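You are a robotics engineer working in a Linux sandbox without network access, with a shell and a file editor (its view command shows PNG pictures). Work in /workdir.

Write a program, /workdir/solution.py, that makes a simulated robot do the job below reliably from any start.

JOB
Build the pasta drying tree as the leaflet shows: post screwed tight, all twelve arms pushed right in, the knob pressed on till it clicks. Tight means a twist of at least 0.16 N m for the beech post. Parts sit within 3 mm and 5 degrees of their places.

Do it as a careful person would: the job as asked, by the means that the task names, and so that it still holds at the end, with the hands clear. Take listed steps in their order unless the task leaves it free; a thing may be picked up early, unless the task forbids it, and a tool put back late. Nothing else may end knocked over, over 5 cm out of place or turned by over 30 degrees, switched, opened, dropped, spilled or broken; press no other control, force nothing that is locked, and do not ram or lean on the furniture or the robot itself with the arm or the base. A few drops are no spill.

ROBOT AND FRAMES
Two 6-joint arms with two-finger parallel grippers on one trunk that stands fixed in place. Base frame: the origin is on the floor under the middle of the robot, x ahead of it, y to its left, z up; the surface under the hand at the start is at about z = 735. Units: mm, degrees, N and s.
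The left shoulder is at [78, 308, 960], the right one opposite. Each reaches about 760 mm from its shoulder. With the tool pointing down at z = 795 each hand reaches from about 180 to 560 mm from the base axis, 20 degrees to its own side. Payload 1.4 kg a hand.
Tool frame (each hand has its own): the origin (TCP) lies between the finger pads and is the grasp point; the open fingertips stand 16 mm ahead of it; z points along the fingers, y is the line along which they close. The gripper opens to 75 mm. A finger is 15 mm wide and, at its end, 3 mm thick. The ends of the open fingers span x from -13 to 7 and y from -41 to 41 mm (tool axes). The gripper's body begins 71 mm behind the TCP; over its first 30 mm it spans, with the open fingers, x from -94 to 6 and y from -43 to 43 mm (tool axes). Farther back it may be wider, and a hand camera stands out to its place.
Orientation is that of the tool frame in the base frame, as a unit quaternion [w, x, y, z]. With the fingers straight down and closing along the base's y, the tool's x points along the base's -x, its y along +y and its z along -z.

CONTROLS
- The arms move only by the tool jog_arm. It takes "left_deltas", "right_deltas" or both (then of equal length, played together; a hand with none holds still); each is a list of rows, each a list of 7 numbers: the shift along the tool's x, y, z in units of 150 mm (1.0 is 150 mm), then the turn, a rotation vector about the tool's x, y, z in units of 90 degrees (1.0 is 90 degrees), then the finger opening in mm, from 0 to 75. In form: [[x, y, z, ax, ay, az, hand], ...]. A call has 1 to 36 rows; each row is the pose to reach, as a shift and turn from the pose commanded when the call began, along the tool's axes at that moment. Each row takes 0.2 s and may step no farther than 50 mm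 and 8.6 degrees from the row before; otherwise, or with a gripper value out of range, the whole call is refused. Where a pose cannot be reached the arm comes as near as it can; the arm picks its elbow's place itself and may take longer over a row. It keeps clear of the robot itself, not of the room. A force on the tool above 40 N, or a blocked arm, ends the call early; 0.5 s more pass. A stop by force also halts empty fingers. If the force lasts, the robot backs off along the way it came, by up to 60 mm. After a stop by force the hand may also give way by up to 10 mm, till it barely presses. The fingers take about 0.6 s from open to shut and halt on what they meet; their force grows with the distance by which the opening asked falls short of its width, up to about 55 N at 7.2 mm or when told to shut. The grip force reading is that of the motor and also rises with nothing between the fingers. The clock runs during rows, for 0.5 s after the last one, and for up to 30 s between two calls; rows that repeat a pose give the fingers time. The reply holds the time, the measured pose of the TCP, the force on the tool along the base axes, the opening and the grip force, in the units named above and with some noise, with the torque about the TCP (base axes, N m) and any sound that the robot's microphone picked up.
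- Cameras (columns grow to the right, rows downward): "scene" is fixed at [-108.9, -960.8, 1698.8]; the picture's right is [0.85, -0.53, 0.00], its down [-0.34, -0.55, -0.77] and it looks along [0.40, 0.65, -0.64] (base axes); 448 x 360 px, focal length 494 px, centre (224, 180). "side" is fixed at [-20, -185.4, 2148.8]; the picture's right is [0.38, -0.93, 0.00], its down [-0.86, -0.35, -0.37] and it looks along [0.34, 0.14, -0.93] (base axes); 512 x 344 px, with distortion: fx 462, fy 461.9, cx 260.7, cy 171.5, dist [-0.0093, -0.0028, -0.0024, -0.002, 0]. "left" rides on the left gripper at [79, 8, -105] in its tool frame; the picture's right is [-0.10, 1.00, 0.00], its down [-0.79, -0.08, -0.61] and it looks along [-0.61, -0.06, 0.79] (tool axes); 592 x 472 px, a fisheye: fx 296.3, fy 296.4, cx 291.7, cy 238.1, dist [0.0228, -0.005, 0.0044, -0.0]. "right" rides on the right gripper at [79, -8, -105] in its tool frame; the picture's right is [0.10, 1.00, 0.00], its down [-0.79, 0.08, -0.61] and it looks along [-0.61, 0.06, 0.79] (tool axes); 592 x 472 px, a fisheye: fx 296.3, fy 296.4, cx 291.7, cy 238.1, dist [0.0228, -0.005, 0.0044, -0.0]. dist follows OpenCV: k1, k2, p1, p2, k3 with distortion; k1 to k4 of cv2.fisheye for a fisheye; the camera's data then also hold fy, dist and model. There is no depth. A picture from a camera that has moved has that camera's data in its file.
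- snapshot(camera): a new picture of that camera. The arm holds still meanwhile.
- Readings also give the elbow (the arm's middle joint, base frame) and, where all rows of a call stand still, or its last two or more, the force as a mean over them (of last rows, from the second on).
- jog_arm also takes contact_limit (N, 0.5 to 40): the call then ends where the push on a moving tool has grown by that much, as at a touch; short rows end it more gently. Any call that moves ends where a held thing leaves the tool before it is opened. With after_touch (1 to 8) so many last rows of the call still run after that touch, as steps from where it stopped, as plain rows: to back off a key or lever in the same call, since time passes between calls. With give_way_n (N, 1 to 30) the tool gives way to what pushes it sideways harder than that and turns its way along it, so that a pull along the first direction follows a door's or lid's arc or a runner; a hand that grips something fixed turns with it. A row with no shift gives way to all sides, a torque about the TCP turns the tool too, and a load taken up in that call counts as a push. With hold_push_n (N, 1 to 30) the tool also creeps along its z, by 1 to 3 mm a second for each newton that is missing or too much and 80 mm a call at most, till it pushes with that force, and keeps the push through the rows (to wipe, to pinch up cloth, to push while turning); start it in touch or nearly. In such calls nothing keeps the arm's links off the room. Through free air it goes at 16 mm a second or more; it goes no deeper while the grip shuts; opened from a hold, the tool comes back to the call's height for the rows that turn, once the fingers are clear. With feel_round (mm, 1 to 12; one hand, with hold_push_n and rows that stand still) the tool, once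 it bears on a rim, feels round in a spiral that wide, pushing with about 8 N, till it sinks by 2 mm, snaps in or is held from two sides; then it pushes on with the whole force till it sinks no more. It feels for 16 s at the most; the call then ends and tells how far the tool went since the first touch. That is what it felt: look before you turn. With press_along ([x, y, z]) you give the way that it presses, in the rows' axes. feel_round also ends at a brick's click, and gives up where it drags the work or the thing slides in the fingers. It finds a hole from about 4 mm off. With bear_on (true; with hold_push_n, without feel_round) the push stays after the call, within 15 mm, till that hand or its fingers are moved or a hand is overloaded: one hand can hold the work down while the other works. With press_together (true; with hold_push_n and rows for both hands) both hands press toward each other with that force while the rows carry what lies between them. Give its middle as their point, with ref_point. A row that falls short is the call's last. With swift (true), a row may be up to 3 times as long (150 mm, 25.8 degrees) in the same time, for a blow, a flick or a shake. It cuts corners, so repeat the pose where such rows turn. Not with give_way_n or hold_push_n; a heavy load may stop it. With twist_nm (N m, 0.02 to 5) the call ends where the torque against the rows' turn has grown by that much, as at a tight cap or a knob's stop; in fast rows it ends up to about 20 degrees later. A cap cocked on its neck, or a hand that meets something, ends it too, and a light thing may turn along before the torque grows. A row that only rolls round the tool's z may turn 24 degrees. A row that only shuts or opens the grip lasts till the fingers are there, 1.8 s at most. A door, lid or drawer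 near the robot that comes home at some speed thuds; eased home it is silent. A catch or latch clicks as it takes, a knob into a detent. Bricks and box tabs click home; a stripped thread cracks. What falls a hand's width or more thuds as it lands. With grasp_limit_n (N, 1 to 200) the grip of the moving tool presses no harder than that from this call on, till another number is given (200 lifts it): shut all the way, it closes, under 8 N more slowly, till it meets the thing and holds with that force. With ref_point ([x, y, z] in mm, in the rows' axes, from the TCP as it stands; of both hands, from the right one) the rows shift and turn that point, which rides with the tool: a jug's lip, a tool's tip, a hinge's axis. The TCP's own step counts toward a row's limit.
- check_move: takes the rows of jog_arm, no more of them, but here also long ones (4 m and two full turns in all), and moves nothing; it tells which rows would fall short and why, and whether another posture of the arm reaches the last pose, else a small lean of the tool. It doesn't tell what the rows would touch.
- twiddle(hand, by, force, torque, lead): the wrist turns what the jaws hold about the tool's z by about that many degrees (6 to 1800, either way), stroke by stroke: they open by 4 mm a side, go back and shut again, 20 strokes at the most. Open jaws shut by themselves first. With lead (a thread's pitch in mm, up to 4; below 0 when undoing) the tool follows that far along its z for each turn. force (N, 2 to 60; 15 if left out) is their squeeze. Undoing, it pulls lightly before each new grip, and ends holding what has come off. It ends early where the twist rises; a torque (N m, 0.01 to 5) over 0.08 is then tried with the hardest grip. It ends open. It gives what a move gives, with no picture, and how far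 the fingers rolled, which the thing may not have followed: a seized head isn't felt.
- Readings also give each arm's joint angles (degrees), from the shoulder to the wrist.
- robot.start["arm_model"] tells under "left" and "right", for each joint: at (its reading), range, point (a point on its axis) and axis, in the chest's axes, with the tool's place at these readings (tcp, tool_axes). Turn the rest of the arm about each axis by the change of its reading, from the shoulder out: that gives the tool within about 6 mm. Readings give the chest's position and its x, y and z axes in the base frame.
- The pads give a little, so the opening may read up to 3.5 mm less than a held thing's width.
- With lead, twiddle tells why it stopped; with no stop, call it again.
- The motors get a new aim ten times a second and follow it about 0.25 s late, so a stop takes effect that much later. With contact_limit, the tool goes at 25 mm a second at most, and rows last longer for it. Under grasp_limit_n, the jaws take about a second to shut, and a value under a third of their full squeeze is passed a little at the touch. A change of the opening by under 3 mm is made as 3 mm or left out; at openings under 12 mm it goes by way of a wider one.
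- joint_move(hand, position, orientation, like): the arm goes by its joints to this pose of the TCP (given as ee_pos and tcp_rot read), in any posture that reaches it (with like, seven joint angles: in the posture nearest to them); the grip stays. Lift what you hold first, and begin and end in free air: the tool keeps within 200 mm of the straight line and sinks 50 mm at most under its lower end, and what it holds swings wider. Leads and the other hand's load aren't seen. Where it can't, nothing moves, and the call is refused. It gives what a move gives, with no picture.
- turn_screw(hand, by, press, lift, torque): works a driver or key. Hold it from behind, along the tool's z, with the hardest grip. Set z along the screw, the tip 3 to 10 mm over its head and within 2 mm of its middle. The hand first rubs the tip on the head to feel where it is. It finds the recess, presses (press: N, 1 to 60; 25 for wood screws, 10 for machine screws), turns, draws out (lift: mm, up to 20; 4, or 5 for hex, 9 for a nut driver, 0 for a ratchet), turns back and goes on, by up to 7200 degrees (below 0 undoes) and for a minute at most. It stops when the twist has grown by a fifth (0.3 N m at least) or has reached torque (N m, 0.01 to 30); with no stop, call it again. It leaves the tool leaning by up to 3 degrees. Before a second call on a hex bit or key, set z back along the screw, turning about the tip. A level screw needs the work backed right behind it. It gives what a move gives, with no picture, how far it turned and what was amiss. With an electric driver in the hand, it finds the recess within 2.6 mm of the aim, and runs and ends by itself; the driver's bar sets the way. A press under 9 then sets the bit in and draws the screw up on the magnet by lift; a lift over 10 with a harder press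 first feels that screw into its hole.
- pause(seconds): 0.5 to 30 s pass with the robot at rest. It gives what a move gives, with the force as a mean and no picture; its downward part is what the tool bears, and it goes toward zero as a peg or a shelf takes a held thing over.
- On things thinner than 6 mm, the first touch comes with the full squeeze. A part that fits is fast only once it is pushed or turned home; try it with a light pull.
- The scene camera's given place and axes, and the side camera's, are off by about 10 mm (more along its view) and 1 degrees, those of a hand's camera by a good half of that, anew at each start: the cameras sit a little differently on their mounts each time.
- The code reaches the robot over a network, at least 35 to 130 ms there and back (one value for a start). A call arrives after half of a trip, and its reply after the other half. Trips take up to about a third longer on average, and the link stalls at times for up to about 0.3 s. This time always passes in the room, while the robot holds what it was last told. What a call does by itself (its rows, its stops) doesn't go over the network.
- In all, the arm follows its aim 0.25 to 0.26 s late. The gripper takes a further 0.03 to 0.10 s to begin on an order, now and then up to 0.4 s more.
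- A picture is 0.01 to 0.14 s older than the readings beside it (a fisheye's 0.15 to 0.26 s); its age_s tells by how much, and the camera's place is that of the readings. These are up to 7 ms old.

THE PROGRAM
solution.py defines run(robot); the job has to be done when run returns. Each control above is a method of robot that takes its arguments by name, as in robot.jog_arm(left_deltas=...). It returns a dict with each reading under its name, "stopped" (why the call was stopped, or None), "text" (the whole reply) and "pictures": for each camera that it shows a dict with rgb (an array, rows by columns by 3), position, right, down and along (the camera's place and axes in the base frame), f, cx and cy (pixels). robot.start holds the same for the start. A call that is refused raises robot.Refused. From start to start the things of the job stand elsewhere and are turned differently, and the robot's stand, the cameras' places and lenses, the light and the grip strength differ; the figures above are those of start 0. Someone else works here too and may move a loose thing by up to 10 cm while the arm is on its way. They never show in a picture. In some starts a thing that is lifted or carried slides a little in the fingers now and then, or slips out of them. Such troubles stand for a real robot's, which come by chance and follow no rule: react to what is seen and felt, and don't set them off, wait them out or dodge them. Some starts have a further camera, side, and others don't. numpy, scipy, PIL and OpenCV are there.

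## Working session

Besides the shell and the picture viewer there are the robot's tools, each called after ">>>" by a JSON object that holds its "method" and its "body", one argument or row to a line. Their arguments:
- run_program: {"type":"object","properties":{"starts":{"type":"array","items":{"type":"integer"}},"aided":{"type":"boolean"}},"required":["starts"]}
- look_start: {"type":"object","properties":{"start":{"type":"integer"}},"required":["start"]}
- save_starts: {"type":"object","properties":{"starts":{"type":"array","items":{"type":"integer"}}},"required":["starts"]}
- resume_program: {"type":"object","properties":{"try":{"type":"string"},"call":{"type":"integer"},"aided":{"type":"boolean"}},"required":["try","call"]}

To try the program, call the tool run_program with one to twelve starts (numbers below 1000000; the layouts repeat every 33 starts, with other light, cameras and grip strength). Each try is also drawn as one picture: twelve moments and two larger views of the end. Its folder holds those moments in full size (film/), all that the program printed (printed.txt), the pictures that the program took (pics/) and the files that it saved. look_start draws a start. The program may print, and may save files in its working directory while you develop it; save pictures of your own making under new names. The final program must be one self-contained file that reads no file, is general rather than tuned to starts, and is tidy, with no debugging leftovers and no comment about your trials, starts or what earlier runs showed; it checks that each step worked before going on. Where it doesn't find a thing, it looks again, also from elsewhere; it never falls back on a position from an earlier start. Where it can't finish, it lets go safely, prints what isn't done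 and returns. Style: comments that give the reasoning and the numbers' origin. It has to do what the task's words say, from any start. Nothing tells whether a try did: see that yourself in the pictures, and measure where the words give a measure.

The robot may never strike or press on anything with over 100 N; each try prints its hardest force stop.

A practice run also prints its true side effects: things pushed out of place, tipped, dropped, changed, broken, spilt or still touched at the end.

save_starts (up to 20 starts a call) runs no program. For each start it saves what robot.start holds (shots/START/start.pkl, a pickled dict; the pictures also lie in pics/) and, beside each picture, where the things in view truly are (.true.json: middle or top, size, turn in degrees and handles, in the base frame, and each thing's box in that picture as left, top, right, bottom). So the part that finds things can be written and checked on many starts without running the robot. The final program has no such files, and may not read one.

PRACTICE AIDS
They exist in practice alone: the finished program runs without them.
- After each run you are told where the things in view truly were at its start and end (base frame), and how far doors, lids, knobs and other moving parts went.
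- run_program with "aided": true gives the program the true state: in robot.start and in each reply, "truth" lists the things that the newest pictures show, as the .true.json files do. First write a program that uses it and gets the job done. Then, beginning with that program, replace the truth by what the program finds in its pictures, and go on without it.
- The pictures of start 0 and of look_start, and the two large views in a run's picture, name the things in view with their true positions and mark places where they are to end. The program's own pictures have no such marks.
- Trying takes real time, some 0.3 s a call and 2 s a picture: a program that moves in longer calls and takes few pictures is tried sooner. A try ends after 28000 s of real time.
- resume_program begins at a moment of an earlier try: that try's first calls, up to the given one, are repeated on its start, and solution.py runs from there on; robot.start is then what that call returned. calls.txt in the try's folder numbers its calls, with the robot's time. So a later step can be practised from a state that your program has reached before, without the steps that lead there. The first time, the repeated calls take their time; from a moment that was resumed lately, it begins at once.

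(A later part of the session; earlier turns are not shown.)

```bash
cd /workdir && cp -r src src_v8 && python3 ent.py -s $(ls runs | grep ^020) | cut -c1-170
```

```text
== 020_start16
   straight, felt, failed [12, 0, 0]
== 020_start17
 144 L1 l: 4x(-1.4,-0.3) (+0.4,+0.9) 3.8 10.6 13.9            r: 3x(-1.7,+0.6) (+0.2,-2.2) 1.1 2.2 f12.9 13.5 15.4  19/21 20/21
 238 L4 l: 3x(-1.9,-0.2) (+0.3,+0.4) 3.6 10.0 15.3            r: 7x(-2.1,-0.1) (+0.4,-1.4) 0.7 f5.7 9.3 15.8        18/20 21/20
   straight, felt, failed [10, 2, 0]
== 020_start18
 141 L0 l: 6x(-2.0,-0.1) (+1.3,-1.7) 0.2 f4.3 7.6 13.5        r: 3x(-2.1,+0.9) (-0.6,+0.7) 3.9 10.0 15.6            18/23 21/22
 176 L1 l: 7x(-1.7,-0.4) (-0.1,-1.1) 0.7 f3.7 9.3 16.0        r: 3x(-1.8,+0.5) (-0.2,+1.1) 4.1 9.9 15.1             19/21 21/22
   straight, felt, failed [10, 2, 0]
== 020_start20
   straight, felt, failed [12, 0, 0]
== 020_start25
 129 L0 l: 6x(-2.4,-0.9) (-1.4,+1.1) 1.2 2.0 f12.7 13.1 13.4  r: 7x(-1.8,+0.9) (+3.0,-0.1) -2.3 f-0.2              
 190 L1 l: 4x(-1.6,+0.0) (+4.1,+0.1) -0.8 f-0.8               r: 3x(-1.7,+1.2) (+2.5,+0.7) -1.8 f-1.2              
 206 L1 l: 3x(-2.8,-0.5) (+2.2,+1.0) -0.4 f-0.3               r: 7x(-3.2,-0.1) (-0.9,+0.2) 2.5 11.8 15.4           
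   MISHAP [221] MI
 282 L2 l: 3x(-1.4,-0.2) (+3.3,+0.5) -0.1 f6.4 10.1 16.8      r: 3x(-1.3,+0.3) (-1.8,+0.2) 4.0 12.7 15.0            20/18 20/21
 314 L3 l: 3x(-1.4,-1.1) (+2.9,+1.3) 0.5 f5.4 10.4 16.8       r: 3x(-1.9,+0.7) (+3.8,-0.2) 0.2 f6.5 11.0 14.3       21/17 21/20
   MISHAP [331] MI
   MISHAP [345] MI
 375 L4 l: 4x(-2.0,-0.6) (+2.7,-0.2) -0.5 f5.0 10.5 16.1      r: 3x(-2.0,+0.9) (-1.7,+0.4) 5.7 11.7 15.2            19/18 20/20
 419 L5 l: 3x(-1.9,-1.0) (+4.4,+0.6) -2.0 f-0.8               r: 3x(-1.6,+0.5) (+1.3,+1.2) -0.6 f2.6 9.2 13.9      
 433 L5 l: 3x(-3.3,-0.1) (+3.5,+1.6) -2.6 f5.6 10.5 16.8      r: in                                                 49/28
 456 L5 l: 4x(-1.7,-1.6) (+2.6,-0.4) -2.4 f3.0 4.0 5.4        r: 6x(-1.7,+2.0) (-2.0,+1.1) 4.7 11.5 16.3           
 476 L5 l: 3x(-1.0,-0.7) (+3.8,+1.5) -2.6 f-0.5               r: in                                                
 490 L5 l: 3x(-2.0,+1.0) (+1.8,+2.6) -1.9 f2.6 2.7            r: in                                                
   MISHAP [499] MI
   MISHAP [525] MI
   MISHAP [543] MI
   straight, felt, failed [7, 7, 8]
== 020_start27
 253 L4 l: 3x(-1.8,-0.2) (+3.1,-1.2) 0.7 f5.8 10.9 15.3       r: 4x(-1.3,+0.8) (-0.2,+1.3) 4.0 12.1 15.8            20/21 22/22
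   straight, felt, failed [11, 1, 0]
== 020_start30
   MISHAP [95] MIS
 301 L2 l: 5x(-1.8,-0.5) (+1.9,+2.2) -0.0 f1.1 7.0 15.2       r: 3x(-1.8,+0.1) (-1.6,+0.8) 3.5 11.2 16.0            19/20 20/19
 335 L3 l: 5x(-2.0,-1.0) (+2.6,+2.5) -0.4 f-0.2               r: 7x(-1.9,-0.6) (-1.5,+0.3) 3.3 11.1 15.5           
 354 L3 l: 4x(-1.4,-0.9) (+1.2,+1.1) -0.2 f4.9 11.3 15.3      r: in                                                 18/20 19/19
   straight, felt, failed [10, 2, 1]
== 020_start34
 185 L2 l: 4x(-1.9,-0.6) (+1.0,+1.6) 1.3 2.2 f8.6 9.0 16.3    r: 4x(-1.5,+1.0) (-0.7,-0.5) 5.0 11.5 15.1            18/21 21/21
   straight, felt, failed [11, 1, 0]
== 020_start41
   MISHAP [15] MIS
   MISHAP [189] MI
   MISHAP [320] MI
 386 L0 l: 3x(-1.8,-0.5) (+0.5,-0.4) 2.0 9.9 15.2             r: 5x(-2.0,+0.9) (+0.2,+2.5) -0.5 f3.9 7.5 16.9       20/20 20/20
 421 L1 l: 4x(-2.4,-0.9) (+1.6,+2.4) 1.0 2.4 f8.8 13.4 18.3   r: 6x(-2.1,+0.1) (-1.2,-0.4) 2.5 12.5 16.6            21/20 20/20
 489 L3 l: 3x(-2.0,-0.8) (+1.5,+1.4) 1.1 2.7 f2.5 3.0         r: 7x(-3.0,+0.9) (-1.1,+0.1) 2.3 12.2 15.6           
 509 L3 l: 7x(-1.4,-1.2) (+0.6,+0.6) 0.7 f5.5 10.6 15.8       r: in                                                 20/22 20/21
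 544 L4 l: 7x(-1.8,-0.9) (+1.2,+2.9) 0.9 f6.5 9.3 16.1        r: 3x(-1.8,-0.0) (+0.0,+0.9) 3.1 9.1 13.8             21/20 21/20
   straight, felt, failed [8, 4, 1]
== 020_start43
 168 L1 l: 3x(-1.9,+0.0) (-0.2,-0.6) 5.1 10.1 17.3            r: 3x(-1.5,+0.1) (+2.2,-0.7) 0.7 f1.6 1.7            
 184 L1 l: in                                                 r: 7x(-2.1,+2.4) (-1.1,+2.5) 0.1 f-0.6               
 232 L2 l: 5x(-2.1,-0.3) (+4.2,+1.6) 0.5 f1.8 5.6 15.2        r: 7x(-2.9,-0.1) (-1.2,-0.4) 2.2 13.0 15.6            19/19 20/19
 269 L3 l: 3x(-2.1,-0.1) (+2.1,+2.1) 0.1 f0.2                 r: 4x(-1.2,+0.8) (-1.4,-0.5) 3.2 11.9 16.3           
 285 L3 l: 7x(-2.6,-1.0) (+3.1,+1.6) -0.3 f0.1                r: in                                                
   straight, felt, failed [11, 1, 4]
== 020_start55
 127 L0 l: 3x(-1.5,-1.2) (-0.0,+0.0) 2.8 9.0 15.8             r: 7x(-1.2,-0.7) (-1.7,+0.2) 0.6 f2.8 9.1 16.1        20/20 21/21
 194 L2 l: 7x(-1.9,-1.4) (-0.7,-2.7) 0.1 f3.3 9.0 13.6        r: 3x(-2.3,+0.8) (-0.3,+1.0) 4.6 11.4 15.0            19/20 22/20
   straight, felt, failed [10, 2, 0]
== 020_start56
   MISHAP [111] MI
 140 L0 l: 5x(-1.7,-1.1) (-0.9,-0.7) 0.8 f6.0 9.0 17.0        r: 3x(-2.4,+0.8) (-1.1,+0.9) 4.4 11.2 14.9            20/20 22/23
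 183 L1 l: 7x(-1.2,-0.1) (-0.1,-1.8) 0.7 f5.9 11.2 15.1       r: 4x(-1.6,+1.1) (-1.1,+1.0) 5.0 9.9 15.5             20/20 21/22
   straight, felt, failed [10, 2, 0]
```

```bash
cd /workdir && for s in 25 41 30 56; do echo == $s; grep -a "CHECKPOINT\|MISHAP" runs/020_start$s/dbg.txt | cut -c1-32 | tr '\n' ' ' | sed 's/CHECKPOINT //g; s/Traceback[a-z (]*//g'; echo; done; for d in runs/020*; do grep -a "rise" $d/dbg.txt | awk '{printf "%s ", $3}'; echo -n "| "; done
```

```text
== 25
[12] erect_post0 [79] screw_post0 [115] fit_level0 [129] lined0 [148] lined0 [167] fit_level1 [190] lined1 [206] lined1 [221] MISHAP [239] fit_level1 [252] lined1 [268] fit_level2 [282] lined2 [300] fit_level3 [314] lined3 [331] fit_level4 [331] MISHAP owels [345] fit_level4 [345] MISHAP owels [359] fit_level4 [375] lined4 [394] fit_level5 [419] lined5 [433] lined5 [456] lined5 [476] lined5 [490] lined5 [499] MISHAP [516] fit_level5 [525] MISHAP [541] fit_level5 [543] MISHAP ake({arm: (dowel, g 
== 41
[12] erect_post0 [15] MISHAP ob, *plan) [29] erect_post0 [87] screw_post0 [189] MISHAP [204] screw_post0 [320] MISHAP [335] screw_post0 [372] fit_level0 [386] lined0 [406] fit_level1 [421] lined1 [442] fit_level2 [457] lined2 [475] fit_level3 [489] lined3 [509] lined3 [530] fit_level4 [544] lined4 [566] fit_level5 [595] lined5 [610] press_knob6 
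== 30
[12] erect_post0 [95] MISHAP [109] erect_post0 [160] screw_post0 [226] fit_level0 [240] lined0 [256] fit_level1 [270] lined1 [287] fit_level2 [301] lined2 [321] fit_level3 [335] lined3 [354] lined3 [372] fit_level4 [386] lined4 [404] fit_level5 [418] lined5 [429] press_knob6 
== 56
[12] erect_post0 [66] screw_post0 [111] MISHAP [126] fit_level0 [140] lined0 [160] fit_level1 [183] lined1 [205] fit_level2 [219] lined2 [235] fit_level3 [249] lined3 [265] fit_level4 [288] lined4 [302] fit_level5 [316] lined5 [330] press_knob6 
3.09 | 2.22 | 8.26 3.16 | 2.85 | 8.98 3.28 | 3.77 | 7.54 7.34 8.24 8.46 7.41 2.81 | 2.41 | 1.57 | 3.37 | 2.86 | 2.09 | 
```

```bash
cd /workdir && python3 t_bias.py $(ls runs | grep ^020) | cut -c1-125; W=170 ./lg.sh 020_start25 206 240 'tip|viewpoint|see . (rack|fingers|knob)|see . dowel.*\] off' | head -50
```

```text
020 16 l 6 true-est up,side,out [ 0.3  0.2 -1.5] sd [ 0.2  0.5  0.3] yaw d,h [ 0.0  0.3] pitch [ 0.2  0.3]
020 16 r 6 true-est up,side,out [-1.4 -0.1 -0.5] sd [ 0.1  0.1  0.4] yaw d,h [ 0.4  0.3] pitch [ 0.7  0.2]
020 17 l 6 true-est up,side,out [ 0.1  0.3 -1.8] sd [ 0.3  0.6  0.4] yaw d,h [-0.0 -0.1] pitch [ 0.1  0.3]
020 17 r 6 true-est up,side,out [-0.8  0.1 -1.6] sd [ 0.5  0.6  0.4] yaw d,h [ 0.5 -0.1] pitch [ 0.3  0.3]
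020 18 l 6 true-est up,side,out [-0.2 -0.5 -0.8] sd [ 0.3  0.5  0.6] yaw d,h [ 0.2  0.3] pitch [ 0.4  0.3]
020 18 r 6 true-est up,side,out [-0.7  0.3 -0.9] sd [ 0.4  0.6  0.3] yaw d,h [ 0.3  0.3] pitch [ 0.7  0.3]
020 20 l 6 true-est up,side,out [-0.4  0.3 -1.3] sd [ 0.2  0.4  0.9] yaw d,h [-0.6 -0.4] pitch [ 0.3  0.2]
020 20 r 6 true-est up,side,out [-0.6  0.2 -2.0] sd [ 0.3  0.5  0.3] yaw d,h [ 0.2 -0.4] pitch [ 0.3  0.2]
020 25 l 12 true-est up,side,out [ 1.1  2.3 -2.0] sd [ 2.9  4.6  1.4] yaw d,h [-1.4 -0.4] pitch [ 3.4  0.2]
020 25 r 10 true-est up,side,out [ 0.4 -0.0 -1.0] sd [ 1.8  1.1  0.8] yaw d,h [ 0.2  0.1] pitch [ 1.3  0.3]
020 27 l 6 true-est up,side,out [ 0.3 -0.1 -0.9] sd [ 0.3  0.4  0.4] yaw d,h [-0.0 -0.0] pitch [ 0.3  0.3]
020 27 r 6 true-est up,side,out [-0.3  0.2 -1.3] sd [ 0.4  0.5  0.4] yaw d,h [ 0.6 -0.0] pitch [ 0.4  0.3]
020 30 l 7 true-est up,side,out [-0.5  0.4 -2.5] sd [ 0.2  0.5  0.6] yaw d,h [-0.4  0.1] pitch [ 0.5  0.3]
020 30 r 6 true-est up,side,out [-0.4  0.0 -1.9] sd [ 0.3  0.6  0.3] yaw d,h [ 0.4 -0.0] pitch [ 0.4  0.2]
020 34 l 6 true-est up,side,out [ 0.2  0.2 -1.9] sd [ 0.2  0.3  0.8] yaw d,h [-0.3 -0.2] pitch [ 0.3  0.3]
020 34 r 6 true-est up,side,out [-1.4 -0.0 -0.7] sd [ 0.3  0.3  0.7] yaw d,h [-0.0 -0.2] pitch [ 0.5  0.1]
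020 41 l 7 true-est up,side,out [ 0.1  0.0 -1.2] sd [ 0.3  0.5  0.4] yaw d,h [-0.2  0.4] pitch [ 0.1  0.2]
020 41 r 6 true-est up,side,out [-0.5 -0.6 -1.0] sd [ 0.7  0.3  0.4] yaw d,h [ 0.7  0.3] pitch [ 0.9  0.3]
020 43 l 8 true-est up,side,out [-0.7  0.1 -2.0] sd [ 0.2  0.6  0.5] yaw d,h [-0.4  0.3] pitch [ 0.5  0.2]
020 43 r 8 true-est up,side,out [-1.1 -0.0 -1.1] sd [ 1.3  0.9  0.7] yaw d,h [ 0.6 -0.1] pitch [ 0.7  0.3]
020 55 l 6 true-est up,side,out [-0.2 -0.3 -1.4] sd [ 0.3  0.3  0.4] yaw d,h [-0.1  0.2] pitch [ 0.4  0.4]
020 55 r 6 true-est up,side,out [-0.7  0.0 -1.2] sd [ 0.2  0.8  0.4] yaw d,h [ 0.3  0.2] pitch [ 0.6  0.2]
020 56 l 6 true-est up,side,out [-0.2 -0.5 -1.0] sd [ 0.4  0.9  0.4] yaw d,h [-0.1  0.0] pitch [ 0.1  0.2]
020 56 r 6 true-est up,side,out [-0.4  0.3 -1.9] sd [ 0.3  0.4  0.6] yaw d,h [ 0.2  0.0] pitch [ 0.4  0.3]
[206] see r tree n=99 share=0.95 m=3 res=0.24 [-0.61 1. 0. -0.06 -0.08 0.11 -0.01] off [-0.3 1.6 0.3]
[206] CHECKPOINT lined1
[207] play l rows=3 t=397.4 at [324.2 84.5 897.] lag [-0.9 0.5 -1.4 0.1 0.2 0.3] F [-1.6 1.1 -0.4] w 10.6 
[207] play r rows=3 t=397.4 at [399.1 -165.5 891.8] lag [-0.4 0.1 1. -0.4 -0.2 -0.3] F [1.9 -0.5 -2.] w 10.9 
[208] play l rows=3 t=398.6 at [322.7 83.1 894.9] lag [-0.6 0.7 -0.9 0.2 0.2 0.2] F [-2.1 2.2 -0.2] w 10.6 
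[208] play r rows=3 t=398.6 at [397. -161.2 891.2] lag [0. 0.4 0.7 -0.3 0. 0.] F [2.1 0.2 -1.8] w 10.9 
[209] play l rows=2 t=399.7 at [322.8 83. 895.] lag [-0.1 0.1 -0.4 0.2 0.2 0.] F [-0.6 1.5 -0.9] w 10.6 
[209] play r rows=2 t=399.7 at [398.7 -160.6 892.] lag [-1.5 1. -0.4 0. 0. 0.2] F [-2. -0.3 -1.3] w 10.9 
[210] play r rows=2 t=400.7 at [396.1 -160.6 889.2] lag [-0.4 1.7 1.3 0.3 -0.2 0.1] F [3. 0.1 -0.1] w 10.9 
[211] play r rows=2 t=401.8 at [398. -159.9 891.2] lag [-1.3 1.7 1. 0.5 -0.2 0.1] F [0. 0.5 -0.5] w 10.9 
[212] play r rows=2 t=402.8 at [396.3 -159.8 890.8] lag [-0.5 1.6 1.2 0.7 -0.2 -0.] F [2.7 0. 0.1] w 10.9 
[213] play r rows=2 t=403.8 at [396.4 -160.1 890.5] lag [0.2 1.8 1.6 0.6 -0.3 -0.] F [2.2 -0.6 -0.2] w 10.9 
[213] crept
[214] play l rows=6 t=405.7 at [324.2 78.5 892.5] lag [1.8 -5.6 2.4 -1.1 -0.4 -0.1] F [-2.7 3.9 -0.1] w 10.6 
[214] play r rows=6 t=405.7 at [395.3 -153.6 890.] lag [-0.9 5.1 2.5 1.3 -0.2 0.1] F [1. -0.5 0.3] w 10.9 
[215] play r rows=4 t=407.1 at [392.5 -144.9 888.7] lag [-0.4 4.5 2.6 1.2 -0.1 0.2] F [2.9 0.6 -0.8] w 10.9 
[216] play r rows=3 t=408.4 at [391.6 -141.4 888.6] lag [-0.3 5.1 2.7 1.1 -0. 0.1] F [1.2 -2.2 -0.8] w 10.9 
[217] play r rows=2 t=409.4 at [391. -140.6 888.] lag [-2.2 7.6 1.4 1.6 0.5 0.7] F [0.5 -4.9 1.8] w 10.9 
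[218] play l rows=23 t=414.7 at [322.4 78.1 893.8] lag [3.7 -4.8 4.3 -1.4 -0.9 -0.3] F [1.2 -0.4 -0.7] w 10.6 
[218] entered
[219] play l rows=4 t=416.2 at [319.4 93.6 891.2] lag [1. -0.6 1.1 0. -0.3 -0.2] F [0.9 -1.7 0.5] w 10.6 
[220] play l rows=11 t=419.1 at [255.2 438.4 1039.5] lag [-1.2 1.4 1.3 -0.1 0.3 0.5] F [-2. -0.1 -1.5] w 10.6 
[221] TRUTH marbl[362,-39,752,62,0] dowel[273,446,1021,31,28] dowel[381,38,857,-104,14] dowel[343,-116,857,75,14] dowel[385,-115,883,107,17] beech[362,-39,884,77,0] red t
[221] see l dowel n=50 share=0.32 m=1 res=0.13 [-0.02 -0.11 0.37 0.03 -0.03 0.04 0.09] held off [-2.4 1.1 -1.6]
[221] see l dowel n=56 share=0.37 m=6 res=0.38 [-8.44 -5.27 -8.17 -3.07 5. -0.08 0.09] held off [-7.2 -1.7 -3.8]
[221] see l dowel n=45 share=0.42 m=4 res=0.23 [3.46 1.9 -22.71 -4.21 6.87 -0.1 -0.] held off [6.2 6.5 -16.]
[221] MISHAP Traceback (most recent call last):
[222] play r rows=5 t=421.0 at [402.2 -174.6 888.5] lag [-1.1 0.6 -0.5 0.2 0.2 -0.] F [1.9 0.3 -0.4] w 10.9 
[223] play l rows=10 t=423.8 at [329.8 423.8 786.2] lag [-0.2 0.6 -1.1 0.5 0. 0.2] F [-0.2 0.7 2.] w 10.6 
[224] play l rows=9 t=426.3 at [328.5 425.3 751.1] lag [0.6 -0.3 -2.6 -0. -0.1 0.1] F [-0.9 -3. 12.] w 10.6 
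[225] play l rows=10 t=429.1 at [327.3 388.3 798.] lag [0.7 1.1 1.2 0.4 -0.2 0.2] F [0.7 1.1 -1.6] w 28.7 
[226] play l rows=10 t=431.8 at [254.5 439.9 1039.3] lag [-0.5 -0.1 1.5 -0. 0. -0.2] F [1.1 0.4 -1.3] w 28.7 
[227] play r rows=13 t=435.0 at [258.2 -442.3 1040.5] lag [-1.3 -0.5 2.3 -0.3 0.2 -0.5] F [-0.1 0.7 -1.7] w 10.9 
[228] play l rows=5 t=436.7 at [280.3 321.9 1052.3] lag [-0.5 -0.3 0.3 0.2 0.2 -0.2] F [1.9 0.7 1.8] w 74.9 
[228] play r rows=5 t=436.7 at [281.8 -320.4 1054.6] lag [-1.2 0.3 -0. -0.3 0.1 -0.] F [2.9 -0.3 2.] w 10.9 
[229] TRUTH marbl[362,-39,752,62,0] dowel[331,448,741,90,0] dowel[381,38,857,-104,14] dowel[343,-116,857,75,14] dowel[305,-320,1039,-3,24] beech[362,-39,884,77,0] red t[3
[231] play l rows=9 t=439.6 at [434.2 240.7 1044.3] lag [0.6 0. -1. 0.2 -0. 0.3] F [-3.7 0. -2.5] w 74.9 
[231] play r rows=9 t=439.6 at [435.6 -239.2 1049.] lag [0.2 0.6 0.4 -0.1 -0.2 -0.4] F [-3.4 0. -2.6] w 10.9 
[232] TRUTH marbl[362,-39,752,62,0] dowel[331,448,741,90,0] dowel[381,38,857,-104,14] dowel[343,-116,857,75,14] dowel[450,-256,1034,-60,30] beech[362,-39,884,77,0] red t[
[234] play l rows=10 t=442.6 at [343.2 140.2 1042.3] lag [-0.1 -0.9 0.4 -0.2 -0.3 -0.5] F [0.1 -0.1 -1.7] w 74.9 
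[234] play r rows=10 t=442.6 at [340.6 -135.4 1044.8] lag [-1.2 1.1 0.8 0.3 -0.1 0.5] F [1.5 0.4 0.1] w 10.9 
[235] TRUTH marbl[362,-39,752,62,0] dowel[331,448,741,90,0] dowel[381,38,857,-104,14] dowel[343,-116,857,75,14] dowel[363,-121,1034,31,12] beech[362,-39,884,77,0] red t[3
[237] play l rows=10 t=445.6 at [409.6 361.2 1041.7] lag [-0.7 -0.7 -0.7 0. 0.3 -0.3] F [-0.9 0. 0.] w 74.9 
[237] play r rows=10 t=445.6 at [410.2 -360.2 1045.4] lag [-1.7 0.4 -0.5 0.2 0.1 0.2] F [-2.4 0.4 -2.] w 10.9 
[238] TRUTH marbl[362,-39,752,62,0] dowel[331,448,741,90,0] dowel[381,38,857,-104,14] dowel[343,-116,857,75,14] dowel[420,-339,1030,70,28] beech[362,-39,884,77,0] red t[3
[239] foot 0.93 [363. -39. 0.]
[239] see l tree n=157 share=0.92 m=1 res=0.18 [1.46 1.39 -0.71 -0.05 -0.1 0.58 -0.01] off [1.6 2.3 -0.5]
[239] see r tree n=185 share=0.91 m=2 res=0.26 [1.01 -2.2 -1.21 -0.02 -0.02 0.09 0.01] off [2.2 0. -1.1]
[239] see l tree n=173 share=0.94 m=1 res=0.19 [-1.69 -0.13 0.03 -0.03 0.12 -0.17 0.] off [0.5 0.9 -0.]
[239] see r tree n=206 share=0.90 m=3 res=0.30 [-1.51 -0.35 -0.91 0.14 0.16 -0.09 -0.02] off [0.3 0.4 -1.]
```

```bash
cd /workdir; ls; wc -l src/*; ls runs | tail -30
```

```text
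build.py
cal0.py
cal1.py
cal2.py
cal2_1.pkl
cal2_22.pkl
cal2_28.pkl
cal2_29.pkl
cal2_3.pkl
cal2_9.pkl
cal3.py
cal4.py
cal5.py
cal_0.pkl
cal_23.pkl
cal_26.pkl
cal_33.pkl
cal_66.pkl
cal_7.pkl
devwrap.py
e1.py
e2.py
e3.py
e4.py
e5.py
e6.py
e7.py
ee.py
ent.py
ent2.py
fakebot.py
fit0.py
geo.py
go.py
h1.py
h2.py
h3.py
harness.py
hh.sh
hs.sh
kin.py
lag.py
lagplot.py
lay.py
lg.sh
lib0.py
mont.py
moved.py
pic.py
pics
plot.py
rect.py
replay.py
runs
shots
solution.py
src
src_v1
src_v2
src_v3
src_v4
src_v5
src_v6
src_v7
src_v8
start0
stiff.py
stiff2.py
sub.py
summ.py
sv.py
t_bar.py
t_bias.py
t_body.py
t_ck.py
t_col.py
t_crowd.py
t_dim.py
t_est.py
t_fing.py
t_fing2.py
t_fing3.py
t_foot.py
t_jam.py
t_kin.py
t_knob.py
t_lag.py
t_leaf.py
t_lined.py
t_meet.py
t_noise.py
t_reach.py
t_reach2.py
t_review.py
t_seat.py
t_seat2.py
t_spot.py
t_stick.py
t_survey.py
t_sv.py
t_track.py
v
vis0.py
    29 src/dev_head.py
    37 src/dev_tail.py
   205 src/p1_base.py
   674 src/p2_vision.py
   331 src/p3_motion.py
   215 src/p4_job.py
   500 src/p5_post.py
   371 src/p6_arms.py
  2362 total
016_start12
016_start2
016_start3
016_start4
016_start9
017_start13
017_start19
017_start2
017_start26
017_start4
017_start7
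018_start13
018_start17
018_start27
018_start28
018_start5
018_start8
019_start17
020_start16
020_start17
020_start18
020_start20
020_start25
020_start27
020_start30
020_start34
020_start41
020_start43
020_start55
020_start56
```

```bash
cd /workdir; cat src/p5_post.py
```

```text
# ---------------------------------------------------------------- the job

FOOT_DRAG = 7.0                                 # N that slide the foot over the table
STROKE_LEAN = 19.0                              # with more, the gripper's body would touch the post
STROKE_GRASP = rod_grasps([0], [85], [STROKE_LEAN])[0]      # low, so that a stroke cannot tip the foot
CLUTCH = 30.0                                   # N of grip: turns the foot along, slips before it strips
THREAD_TURN = 1080.0                            # the thread is three turns long
FACING = 15.0                                   # a level is fitted with its holes so far left of the y axis
# Near the outer end and inside the rack's rail; the second depth takes a dowel off the bare table.
DOWEL_GRASPS = rod_grasps([0], (98, 92), (33, 27), (7, 12), [180])
ROLL = np.linspace(12, 35, 6)                   # the higher the level, the more the hands roll forwards
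AGAINST_SAG = np.array([-1.8, -0.6])            # aimed high and far: a touch drags a tip down and nearer
END_FOR_END = frame(spin(0, 180), DOWEL_L * Z)
GONE = 0.35                                     # a thing that is elsewhere fits by less, a half hidden one by more
TRIES_A_STEP, MISHAPS = 6, 20                   # when to give up


def middle(pose):
    return carry(pose, DOWEL_L / 2 * Z)


class Job(Handler):

    def __init__(self, robot):
        super().__init__(robot)
        self.racks = {arm: self.add("rack", RACK, RACK_RAILS) for arm in self.arms}
        self.foot = self.add("foot", FOOT, STUD, width=2 * STUD_R)
        self.post = self.add("post", POST, width=2 * POST_R, weight=0.26)
        self.knob = self.add("knob", KNOB, width=2 * BALL_R)
        self.foot.fast = True
        self.dowels = []                        # the arms that are not yet part of the tree
        self.spot = None                        # where the tree is built
        self.screwed, self.tight, self.level, self.capped = 0.0, False, 0, False

    def retire(self, *things):
        for thing in things:
            self.things.remove(thing)

    # ---- finding

    def review(self, views, *things):
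        """Fits things to pictures taken before; for each, how well it fits those that show it.

        From one side a thing may pass for another behind it, so the best fit counts only half.
        """
        fits = []
        for view in views:
            self.drift(view.arm, view.q)
            fits.append([self.see(view, thing, doubt=False) for thing in things])
        shown = [[fit for fit in column if fit is not None] or [0] for column in zip(*fits)]
        dbg("review", [(t.name, np.array(column)) for t, column in zip(things, shown)])  #D
        return np.array([(max(column) + np.mean(column)) / 2 for column in shown])

    def adopt(self, thing, guesses, views, spread):
        """Takes the likeliest of the guessed poses and fits it."""
        thing.pose = None
        if guesses:
            self.put(thing, max(guesses, key=lambda pose: sum(v.likeness(thing, pose) for v in views)), spread)
            if self.review(views, thing) > 0.7:
                return True
        thing.pose = None
        return False

    def find_racks(self, views):
        """A rack's six dowels make a known pattern, which calibrates the arm above it."""
        for arm, rack in self.racks.items():
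            own = [view for view in views if view.arm is arm]
            pose, best = guess_rack(own, arm.side)
            if pose is None:
                raise Mishap(f"the {arm.name} rack was not found")
            self.put(rack, pose, flat(4, 2))
            self.drift(arm, best.q)
            self.tie(rack, best)
            self.review(sorted(own, key=lambda view: norm(view.q - best.q)), rack)
        if self.review(views, *self.racks.values()).min() < 0.65:
            raise Mishap("the racks were not found")
        for rack in self.racks.values():
            for _, a, b, _ in rack.solids_at(rack.pose):
                self.dowels.append(self.add("dowel", DOWEL, width=2 * DOWEL_R))
                self.put(self.dowels[-1], along(b - a, a, -Z), flat(1, 0.3))
                self.loosen(self.dowels[-1], [0, 0, 5, 0, 0, 0], self.dowels[-1].pose)
            rack.solids = []

    def find_foot(self, views):
        return self.adopt(self.foot, guess_foot(views), views, flat(8, 0.1))

    def find_post(self, views):
        post = self.post
        post.solids, post.holes = POST[:1], []
        found = self.adopt(post, guess_post(views, self.solids([post], frames=True)), views, [6, 6, 5, 2, 2, 2])
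        post.solids, post.holes = list(POST), list(HOLES)
        if not found:
            return False
        pose, score = turned_to_holes(views, post.pose, HOLES, may_flip=post.pose[2, 2] < 0.5)
        self.put(post, pose, [3, 3, 3, 1, 1, 1])
        self.loosen(post, [0, 0, 2, 0, 0, 3], pose)
        return score > 0.8 and self.review(views, post) > 0.7

    def find_knob(self, views):
        return self.adopt(self.knob, guess_knob(views), views, [4, 4, 1, 3, 3, 10])

    def find_tree(self, views):
        """The foot tells where the tree is; its arms, or else its holes, tell how it is turned."""
        tree = self.tree
        whole = Thing("tree", tree.solids + tree.frame)

        def best_turned(poses, turns):
            return max((pose @ frame(spin(2, turn)) for pose in poses for turn in turns if self.level or not turn),
                       key=lambda pose: sum(view.likeness(whole, pose) for view in views))

        last, tree.holes = tree.pose, tree.holes * bool(self.level)
        guess = best_turned([last] + [shifted(foot, FOOT_H * Z) for foot in guess_foot(views)], range(0, 180, 6))
        if not self.adopt(tree, [guess], views, flat(8, 3)):
            self.put(tree, last, flat(8, 5))    # much of it may be hidden; the next close look will tell
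            if not self.tight:
                self.find_fallen_post(views)
        elif self.level:
            tree.pose = best_turned([tree.pose], np.arange(-6, 7, 1.5))
        elif self.tight and not self.find_holes(views):
            raise Mishap("the post's holes were not found")

    def find_fallen_post(self, views):
        """If the post lies on the table again, it and the foot are parts once more."""
        self.things += [self.foot, self.post]
        self.foot.pose = self.post.holder = None
        if self.find_post(views) and self.post.pose[2, 2] < 0.7:
            self.retire(self.tree)
            self.tree = None
        else:
            self.retire(self.foot, self.post)

    def find_dowel(self, dowel, views):
        """A lost arm lies somewhere, or sticks in one of the holes in hand."""
        known = self.solids(frames=True)

        def is_new(pose):
            return min(to_segment(middle(pose), s.a, s.b) for s in known) > DOWEL_R + 2

        holes = [self.tree.pose @ in_hole(self.level, half, depth) for half in (0, 1)
                 for depth in (6, 12, HOLE_DEPTH) if self.tight]
        dowel.fast = self.adopt(dowel, list(filter(is_new, holes)), views, [1.5, 1.5, 1, 2, 2, 2])
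        if dowel.fast or self.adopt(dowel, guess_dowel(views, known), views, [4, 4, 4, 3, 3, 3]) and is_new(dowel.pose):
            return True
        dowel.pose = None
        return False

    def find_holes(self, views):
        tree = self.tree
        pose, score = turned_to_holes(views, tree.pose, HOLES, may_flip=False)
        dbg("hole slide", pose[2, 3] - tree.pose[2, 3])  #D
        tree.pose, tree.holes = frame(pose[:3, :3], place(tree.pose)), list(HOLES)
        self.loosen(tree, [0, 0, 0, 0, 0, 4])
        return score > 0.25 and self.review(views, tree) > 0.5

    def map_table(self, views):
        """Where low things lie that are not tracked, or the table ends, and where the leaflet is."""
        bare = np.max([from_above([view], TABLE)["table"] for view in views], 0) > 0.6
        bare |= covered(self.solids(frames=True), 7)
        other = cv2.morphologyEx(np.uint8(~bare), cv2.MORPH_OPEN, np.ones((3, 3))) > 0
        self.clutter = distance_to(other)
        # The leaflet leans away, so from here it covers the plane from its lower edge backwards.
        white = (from_above(views, TABLE)["marble"] > 0.5) & other & (GRID[..., 0] > 520)
        self.leaflet = distance_to(cv2.morphologyEx(np.uint8(white), cv2.MORPH_OPEN, np.ones((7, 7))) > 0)

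    def survey(self):
        """Looks over the whole table, and searches anew for whatever is not where it was."""
        views = []
        for q in SURVEY:
            goals = {}
            for arm in self.arms:               # each as low as the tree and what the hand holds allow
                poses = (q + self.variety * self.random.uniform(-1, 1, 6) * [1, 0.5, 0.5, 0, 1, 3]
                         + np.outer(np.arange(6), [-4, -3, -7, 6, 0, 0]))
                goals[arm] = poses[np.minimum(self.clearance(arm, poses, width=75, partner=()), 30).argmax()]
            self.travel(goals, 75)
            for arm in self.arms:
                views.append(self.picture(arm))
                if not self.held(arm):
                    self.see_fingers(views[-1])
        if any(rack.solids for rack in self.racks.values()):
            self.find_racks(views)
        if self.tree:
            self.find_tree(views)
        known = [thing for thing in self.scene() if thing is not self.tree]
        for thing in known:
            self.loosen(thing, 3 * thing.freedom)
        for thing, fit in zip(known, self.review(views, *known)):
            if fit < 0.65:
                thing.pose = None
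        for thing, find in ((self.foot, self.find_foot), (self.post, self.find_post), (self.knob, self.find_knob)):
            if thing in self.things and thing.pose is None and not find(views):
                thing.pose = None
                raise Mishap(f"the {thing.name} was not found")
        for dowel in self.dowels:
            if dowel.pose is None and not self.find_dowel(dowel, views):
                break
        self.map_table(views)
        if self.tree is None:
            self.spot = self.work_spot([self.knob, self.post])

    # ---- making room

    def work_spot(self, without):
        """Where both arms reach well, clear of the racks, with a free way for the foot to get there."""
        x, y = combinations(np.arange(330, 470, 10), np.arange(-130, 140, 10))
        spots, now = np.c_[x, y, 0 * x + TABLE], place(self.foot.pose)
        free = self.free_table([self.foot] + without) - FOOT_R
        way = free[cell_of(now + np.linspace(0, 1, 15)[:, None, None] * (spots - now))]
        wanted = np.minimum(12, free[cell_of(now)] + np.linspace(0, 30, 15))[:, None]
        dowels = [s for dowel in self.dowels if dowel.pose is not None for s in dowel.solids_at(dowel.pose)]
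        apart = np.min([to_segment(spots, s.a, s.b) for s in dowels], 0)
        # Beyond these bounds a wrist nears its stop, or an arm its full stretch, at the lowest holes.
        beyond = np.maximum.reduce([y - 90, -70 - y, x - 440, 0 * x])
        cost = (20 * np.maximum(0, wanted - way).max(0) + np.maximum(0, 220 - apart) + 3 * beyond
                + (x - 390) ** 2 / 100 + y ** 2 / 400 + 0.05 * norm(spots - now))
        dbg("spot", spots[cost.argmin()], cost.min(), apart[cost.argmin()], way[:, cost.argmin()].min())  #D
        return spots[cost.argmin()]

    def park_knob(self):
        """Stands the knob up where the tree's arms will not overhang it.

        A lying knob is taken aslant one way and set down aslant the other way. Where its
        surroundings forbid that, it is first laid down in the open.
        """
        knob = self.knob
        foot = place((self.tree or self.foot).pose)
        for _ in range(4):
            x, y = combinations(np.arange(240, 540, 20), np.arange(-540, 550, 20))
            spots = np.vstack([np.c_[x, y, 0 * x + TABLE], np.r_[place(knob.pose)[:2], TABLE]])
            short = np.maximum.reduce([260 - norm(spots - self.spot), 130 - to_segment(spots, foot, self.spot),
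                                       75 - self.free_table([knob])[cell_of(spots)], 0 * spots[:, 0]])
            stands = knob.pose[2, 2] > 0.9
            if stands and short[-1] < short.min() + 25:
                return
            cost = short + norm(spots - place(knob.pose)) / 25
            good = [i for i in np.argsort(cost) if short[i] < short.min() + 15]
            turn, i = combinations(np.arange(0, 360, 30), good[:120:4])
            plan = self.plan(knob, knob_grasps(AROUND, (0, 15, 30) if stands else (-52, -47, -42, 42, 47, 52)),
                             frame(spin(2, turn), spots[i]), cost[i])
            if plan:
                self.move(knob, *plan)
            else:
                pitches = np.outer([1, -1], [60, 75, 90, 105, 120, 135]).ravel()
                self.lay_down(knob, knob_grasps(np.arange(0, 360, 7.5), pitches, 8), knob_grasps([0], [52]), self.arms)
        raise Mishap("the knob would not stand")

    def stud_grasp(self, arm, to):
        """The best grasp of the stud by the fingertips for dragging the foot to a place, and its ease.

        The stud slides along the pads, so they had better close along the way.
        """
        turn, pitch, roll = combinations(np.arange(-90, 91, 15), (0, 15, 30, 40, 48), (0, -45, 45, -90, 90))
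        grasps = backed(frame(pointing(turn, pitch, roll), (FOOT_H + 9) * Z), 10)
        score = np.min([self.ease(arm, frame(p=at) @ grasps, [self.foot], 30, (0, HOVER))
                        for at in np.linspace(place(self.foot.pose), to, 4)], 0) - pitch / 8 - abs(roll) / 20
        score += 10 * abs(grasps[:, :3, 1] @ unit(to - place(self.foot.pose)))
        score[abs(grasps[:, 2, 1]) > 0.2] = -np.inf     # the lower finger would meet the foot
        return inv(frame(self.foot.pose[:3, :3])) @ grasps[score.argmax()], score.max()

    def slide_foot(self, arm, to):
        """Drags the foot by its stud, taking a third of its weight off the table."""
        foot = self.foot
        for near_enough in (20, 20, 30):
            if norm(to - place(foot.pose)) < near_enough:
                return
            grasp, score = self.stud_grasp(arm, to)
            if score == -np.inf:
                raise Mishap("the foot is out of reach")
            self.take({arm: (foot, grasp)})
            way = (to - place(foot.world())) * [1, 1, 0]
            goal = shifted(arm.tool(), way)
            path = self.line(arm, goal)
            rows = self.rows(arm, np.vstack([path[0], pushing(arm, path, FOOT_DRAG * unit(way) + 3 * Z)]), 15)
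            if self.play({arm: rows + rows[-1:]}) and norm(place(goal - arm.tool())) > 6:
                self.glide({arm: shifted(arm.tool(), place(goal - arm.tool()) * [1, 1, 0])}, 10, relative=True)
            self.let_go(arm, flat(8, 0.1), frame(p=np.r_[place(arm.tool() @ inv(grasp))[:2], TABLE]))
            self.withdraw(arm)
            self.check(arm, foot, "got away")
        if norm(to - place(foot.pose)) > 30:
            raise Mishap("the foot did not slide to its place")

    # ---- setting one thing on another

    def centre_over(self, arm, base, height):
        """Holds a thing 5 mm over a point on the base's axis, and returns the tool's pose for touching it.

        One view tells depth poorly, so the other hand looks from two sides.
        """
        thing, = self.held(arm)
        helper = self.other(arm)
        self.loosen(thing, [1, 0.5, 1, 0.5, 1, 0.5], arm.tool())
        view = self.picture(arm)
        self.see_held(view, thing)
        self.see(view, base)
        unlike = [(azimuth(arm.tool()[:3, 2]), 15)]
        for turn in range(6):
            if turn < 2:
                self.travel({helper: self.viewpoint(helper, carry(base.pose, (height + 15) * Z), 110, unlike)}, 75)
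                unlike.append((azimuth(helper.tool()[:3, 2]), 80))
            view, (fit,) = self.look(helper, base)
            if (fit or 0) < GONE:
                raise Mishap(f"the {base.name} is not where it was")
            seen, now = self.see_held(view, thing), thing.world()
            goal = along(Z, carry(base.pose, (height + (5 if turn else 12)) * Z), now[:3, 0])
            off = gap(now, goal)
            dbg(thing.name, "off", off)  #D
            # The circling that follows finds some 3 mm, so each further look asks for less.
            if turn > 1 and (seen or turn > 3) and max(norm(off[:2]), norm(off[3:])) < 0.5 + turn / 2:
                return shifted(goal, -5 * Z) @ inv(thing.pose)
            self.glide({arm: goal @ inv(thing.pose)}, GENTLE, relative=True)
        raise Mishap(f"the {thing.name} could not be centred")

    def feel(self, seats, force, wide):
        """Rows that take tools to poses and circle there with a light push; seats: {arm: (pose, way)}.

        Friction holds a tip still, so the circles are wider than the offset that they find.
        """
        moves = {}
        for arm, (seat, way) in seats.items():
            count = np.arange(20)
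            radii = wide * np.minimum(np.minimum(count / 9, 1), (19 - count) / 3)
            circles = (radii[:, None] * heading(55 * count)) @ along(way)[:3, :3].T
            path = np.vstack([paced(self.line(arm, seat, arm.q), 3),
                              pushing(arm, np.array([arm.reading_for(shifted(seat, by)) for by in circles]), force * way)])
            moves[arm] = [(q + arm.told - arm.q, 0) for q in path]
        return moves

    def holds(self, arm):
        """Tries what was just set on with a light pull; if it has taken, the foot's 9 N keep it down.

        The pull lifts a free hand by 7 mm or more, a held one by 3 at the most.
        """
        low = arm.tool()
        self.play({arm: [(pushing(arm, arm.q, pull * Z), 0) for pull in (0, 4, 8, 8, 8)]})
        dbg("rise", (arm.tool() - low)[2, 3])  #D
        if (arm.tool() - low)[2, 3] < 4.8:
            self.play({arm: [(arm.reading_for(low), 0)] * 2})
            return True
        self.glide({arm: shifted(low, 25 * Z)})
        return False

    # ---- the post

    def stroke_range(self, arm, grasp, at):
        """The widest clockwise run (120 at most) in which a hand can hold the upright post: span, start."""
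        turns = np.arange(270, -271, -10)
        tools = frame(spin(2, turns), at) @ grasp
        q = arm.rough_reading_for(tools)
        good = (leeway(q) > 8) & (self.ease(arm, tools, [self.post, self.foot, self.tree], 75) > 25)
        (span, start), begin = (0, 0), 0
        for i in range(1, len(turns)):
            if not (good[i] and good[i - 1] and abs(q[i] - q[i - 1]).max() < 25):
                begin = i
            span, start = max((span, start), (turns[begin] - turns[i], turns[begin]))
        return min(span, 120), start - max(0, span - 120) / 2

    def plan_post(self):
        """The arm and the grasp that can both pick the post up and start it on its thread, or None."""
        best = (40, None)
        for arm in self.arms:
            for height, lean in zip(*combinations(np.arange(65, 190, 15), (STROKE_LEAN, 5))):
                span = self.stroke_range(arm, rod_grasps([0], [height], [lean])[0], self.spot + FOOT_H * Z)[0]
                grasps = rod_grasps(np.arange(0, 360, 10), [height], [lean])
                tools = self.post.pose @ grasps
                score = (self.ease(arm, tools, [self.post], 2 * POST_R + SPARE, (0, HOVER)) - 12 * tools[:, 2, 2]
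                         + span / 6 + lean / 4 - abs(height - 90) / 10)
                if span >= 50 and score.max() > best[0]:
                    best = score.max(), (arm, grasps[score.argmax()])
                    note = height, lean, span  #D
        dbg("post plan", best[0], best[1] and (best[1][0].name, note))  #D
        return best[1]

    def holding_upright(self, arm, at, part):
        """Joint readings that hold the post upright at a place, so far through a stroke; and its span."""
        grasp = inv(self.post.pose)
        grasp = frame(spin(2, -azimuth(grasp[:3, 2]))) @ grasp
        span, start = self.stroke_range(arm, grasp, at)
        if span == 0:
            raise Mishap("the post cannot be held upright")
        return arm.reading_for(frame(spin(2, start - part * span), at) @ grasp), span

    def fetch_post(self):
        foot, post = self.foot, self.post
        reach = {arm: self.stud_grasp(arm, place(foot.pose))[1] for arm in self.arms}
        if min(reach.values()) < 25:
            # Only one hand gets at the foot, and that one may be needed for the post.
            self.slide_foot(max(reach, key=reach.get), self.work_spot([]))
            self.spot = self.work_spot([post])
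        plan = self.plan_post()
        if plan is None:
            self.lay_down(post, rod_grasps(AROUND, np.arange(50, 200, 15), (-15, 0, 15), flips=(0, 180)),
                          rod_grasps([0], [95], [STROKE_LEAN]), self.arms)
            plan = self.plan_post()
        if plan is None:
            raise Mishap("the post is out of reach")
        self.take({plan[0]: (post, plan[1])})
        self.lift([plan[0]], 50)

    def mount_post(self):
        """Brings the foot to the work spot and starts the post on its thread."""
        foot, post = self.foot, self.post
        arm, helper = post.holder, self.other(post.holder)
        if norm(self.spot - place(foot.pose)) > 20:
            self.travel({arm: self.holding_upright(arm, np.array([400, 400 * arm.side, TABLE + 70]), 0.5)[0]})
            self.slide_foot(helper, self.spot)
        for deeper in (3, 7, 10):               # the post's height is less sure than its place
            self.rest(helper)
            q, span = self.holding_upright(arm, carry(foot.pose, (FOOT_H + STUD_H + 22) * Z), 0)
            self.travel({arm: q})
            seat = shifted(self.centre_over(arm, foot, FOOT_H + STUD_H), -deeper * Z)
            self.rest(helper)
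            lag, centre = arm.told - arm.q, place(seat @ post.pose)
            turning = pushing(arm, paced(self.arc(arm, seat, centre, -span, -Z), BRISK), -5 * Z)
            self.play({arm: self.feel({arm: (seat, -Z)}, 5, 3.5)[arm] + [(q + lag, 0) for q in turning]})
            if self.holds(arm):
                self.tree, self.screwed, arm.load = self.add("tree", TREE), span, 0.0
                self.put(self.tree, frame(p=np.r_[place(post.world())[:2], TABLE + FOOT_H]), flat(3, 0.1))
                self.retire(foot, post)
                return
        raise Mishap("the post does not take the thread")

    def swing_back(self, arm, start):
        """Opens the fingers round the post and takes them to where a stroke starts."""
        centre = place(self.tree.pose)
        back = wrap(start - azimuth(arm.tool()[:3, 2]) - 60) + 60
        ending = frame(spin(2, start - back), centre) @ STROKE_GRASP
        path = np.vstack([self.line(arm, ending, arm.read), self.arc(arm, ending, centre, back)])
        self.play({arm: [(arm.read, 72)] * 2 + self.rows(arm, path, TRAVEL, 72)})

    def stroke(self, arm, start, angle, shift):
        """Grips the post and turns it clockwise; returns the twist at the end."""
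        centre = place(self.tree.pose)
        path = self.arc(arm, frame(spin(2, start), centre) @ STROKE_GRASP, centre, -angle, shift)
        self.play({arm: [(path[0], grip) for grip in (72, 52, 0, 0)] + self.rows(arm, path, 60, 0)},
                  grasp_limit_n=CLUTCH)
        dbg("twist", arm.torque)  #D
        if abs(arm.width + 1 - 2 * POST_R) > 4:
            raise Mishap(f"the {arm.name} hand missed the post")
        now = np.r_[place(arm.tool() @ inv(STROKE_GRASP))[:2], centre[2]]
        self.put(self.tree, frame(spin(2, -angle) @ self.tree.pose[:3, :3], now), flat(3, 8))
        return arm.torque[2]

    def facing(self):
        """By how much the holes of the level in hand are turned left from the y axis."""
        return azimuth(self.tree.pose[:3, 0]) + HOLE_TURN * self.level - 90

    def screw_post(self):
        """Turns the post till the foot turns along, and on till the lowest holes face the hands.

        The foot's friction on the table, some 0.4 N m (12 N at about 50 mm, friction 0.7), is
        then the twist on the thread: well over the 0.16 N m asked. The other hand watches the
        foot. A stroke gives up to two signs, its twist and the foot's turn; three are asked for.
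        """
        tree = self.tree
        ranges = {arm: self.stroke_range(arm, STROKE_GRASP, place(tree.pose)) for arm in self.arms}
        arm = max(self.arms, key=lambda arm: ranges[arm][0] + 25 * (arm.grip == 0))
        helper, (span, start) = self.other(arm), ranges[arm]
        if span < 40:
            raise Mishap("the post is out of reach")
        if helper.grip == 0:
            self.withdraw(helper)
        begin = frame(spin(2, start), place(tree.pose)) @ STROKE_GRASP
        if arm.grip:
            self.rest(helper)
            self.travel({arm: arm.reading_for(backed(begin, HOVER))}, 72)
            self.glide({arm: begin})
        else:
            self.swing_back(arm, start)
        sweep = self.arc(arm, begin, place(tree.pose), -span)[::6]
        self.travel({helper: self.viewpoint(helper, carry(tree.pose, 50 * Z), 145, partner=sweep)}, 75)
        before, twist, signs = None, 0, 0
        for _ in range(28):
            tree.holes = []
            view, (fit,) = self.look(helper, tree)
            if (fit or 0) < GONE:
                raise Mishap("the tree is not where it was")
            pattern, angle = veins(view, place(tree.pose)), span
            if before is not None and self.screwed > THREAD_TURN - 150:
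                signs += int(has_turned(before, pattern)) + int(twist > 0.15)
            before, self.tight = pattern, self.tight or signs >= 3
            if self.tight:
                if not self.find_holes([view, self.picture(arm)]):
                    raise Mishap("the post's holes were not found")
                left = (self.facing() - FACING + 15) % 180 - 15
                dbg("facing", wrap(self.facing(), 180), left)  #D
                if left < 7:
                    self.withdraw(arm)
                    self.rest(*self.arms)
                    return
                angle = min(span, 7 + left / 0.55)      # the pads creep: the tree makes about half a stroke
            twist = self.stroke(arm, start, angle, self.homeward(angle / 10) - (not signs) * THREAD_PITCH * angle / 360 * Z)
            self.screwed += angle
            self.swing_back(arm, start)
        raise Mishap("the post does not get tight")

    def homeward(self, most):
        """A shift of the tree towards the work spot; while it turns it slides easily."""
        way = (self.spot - place(self.tree.pose)) * [1, 1, 0]
        return unit(way) * np.clip(norm(way) - 8, 0, most)
```

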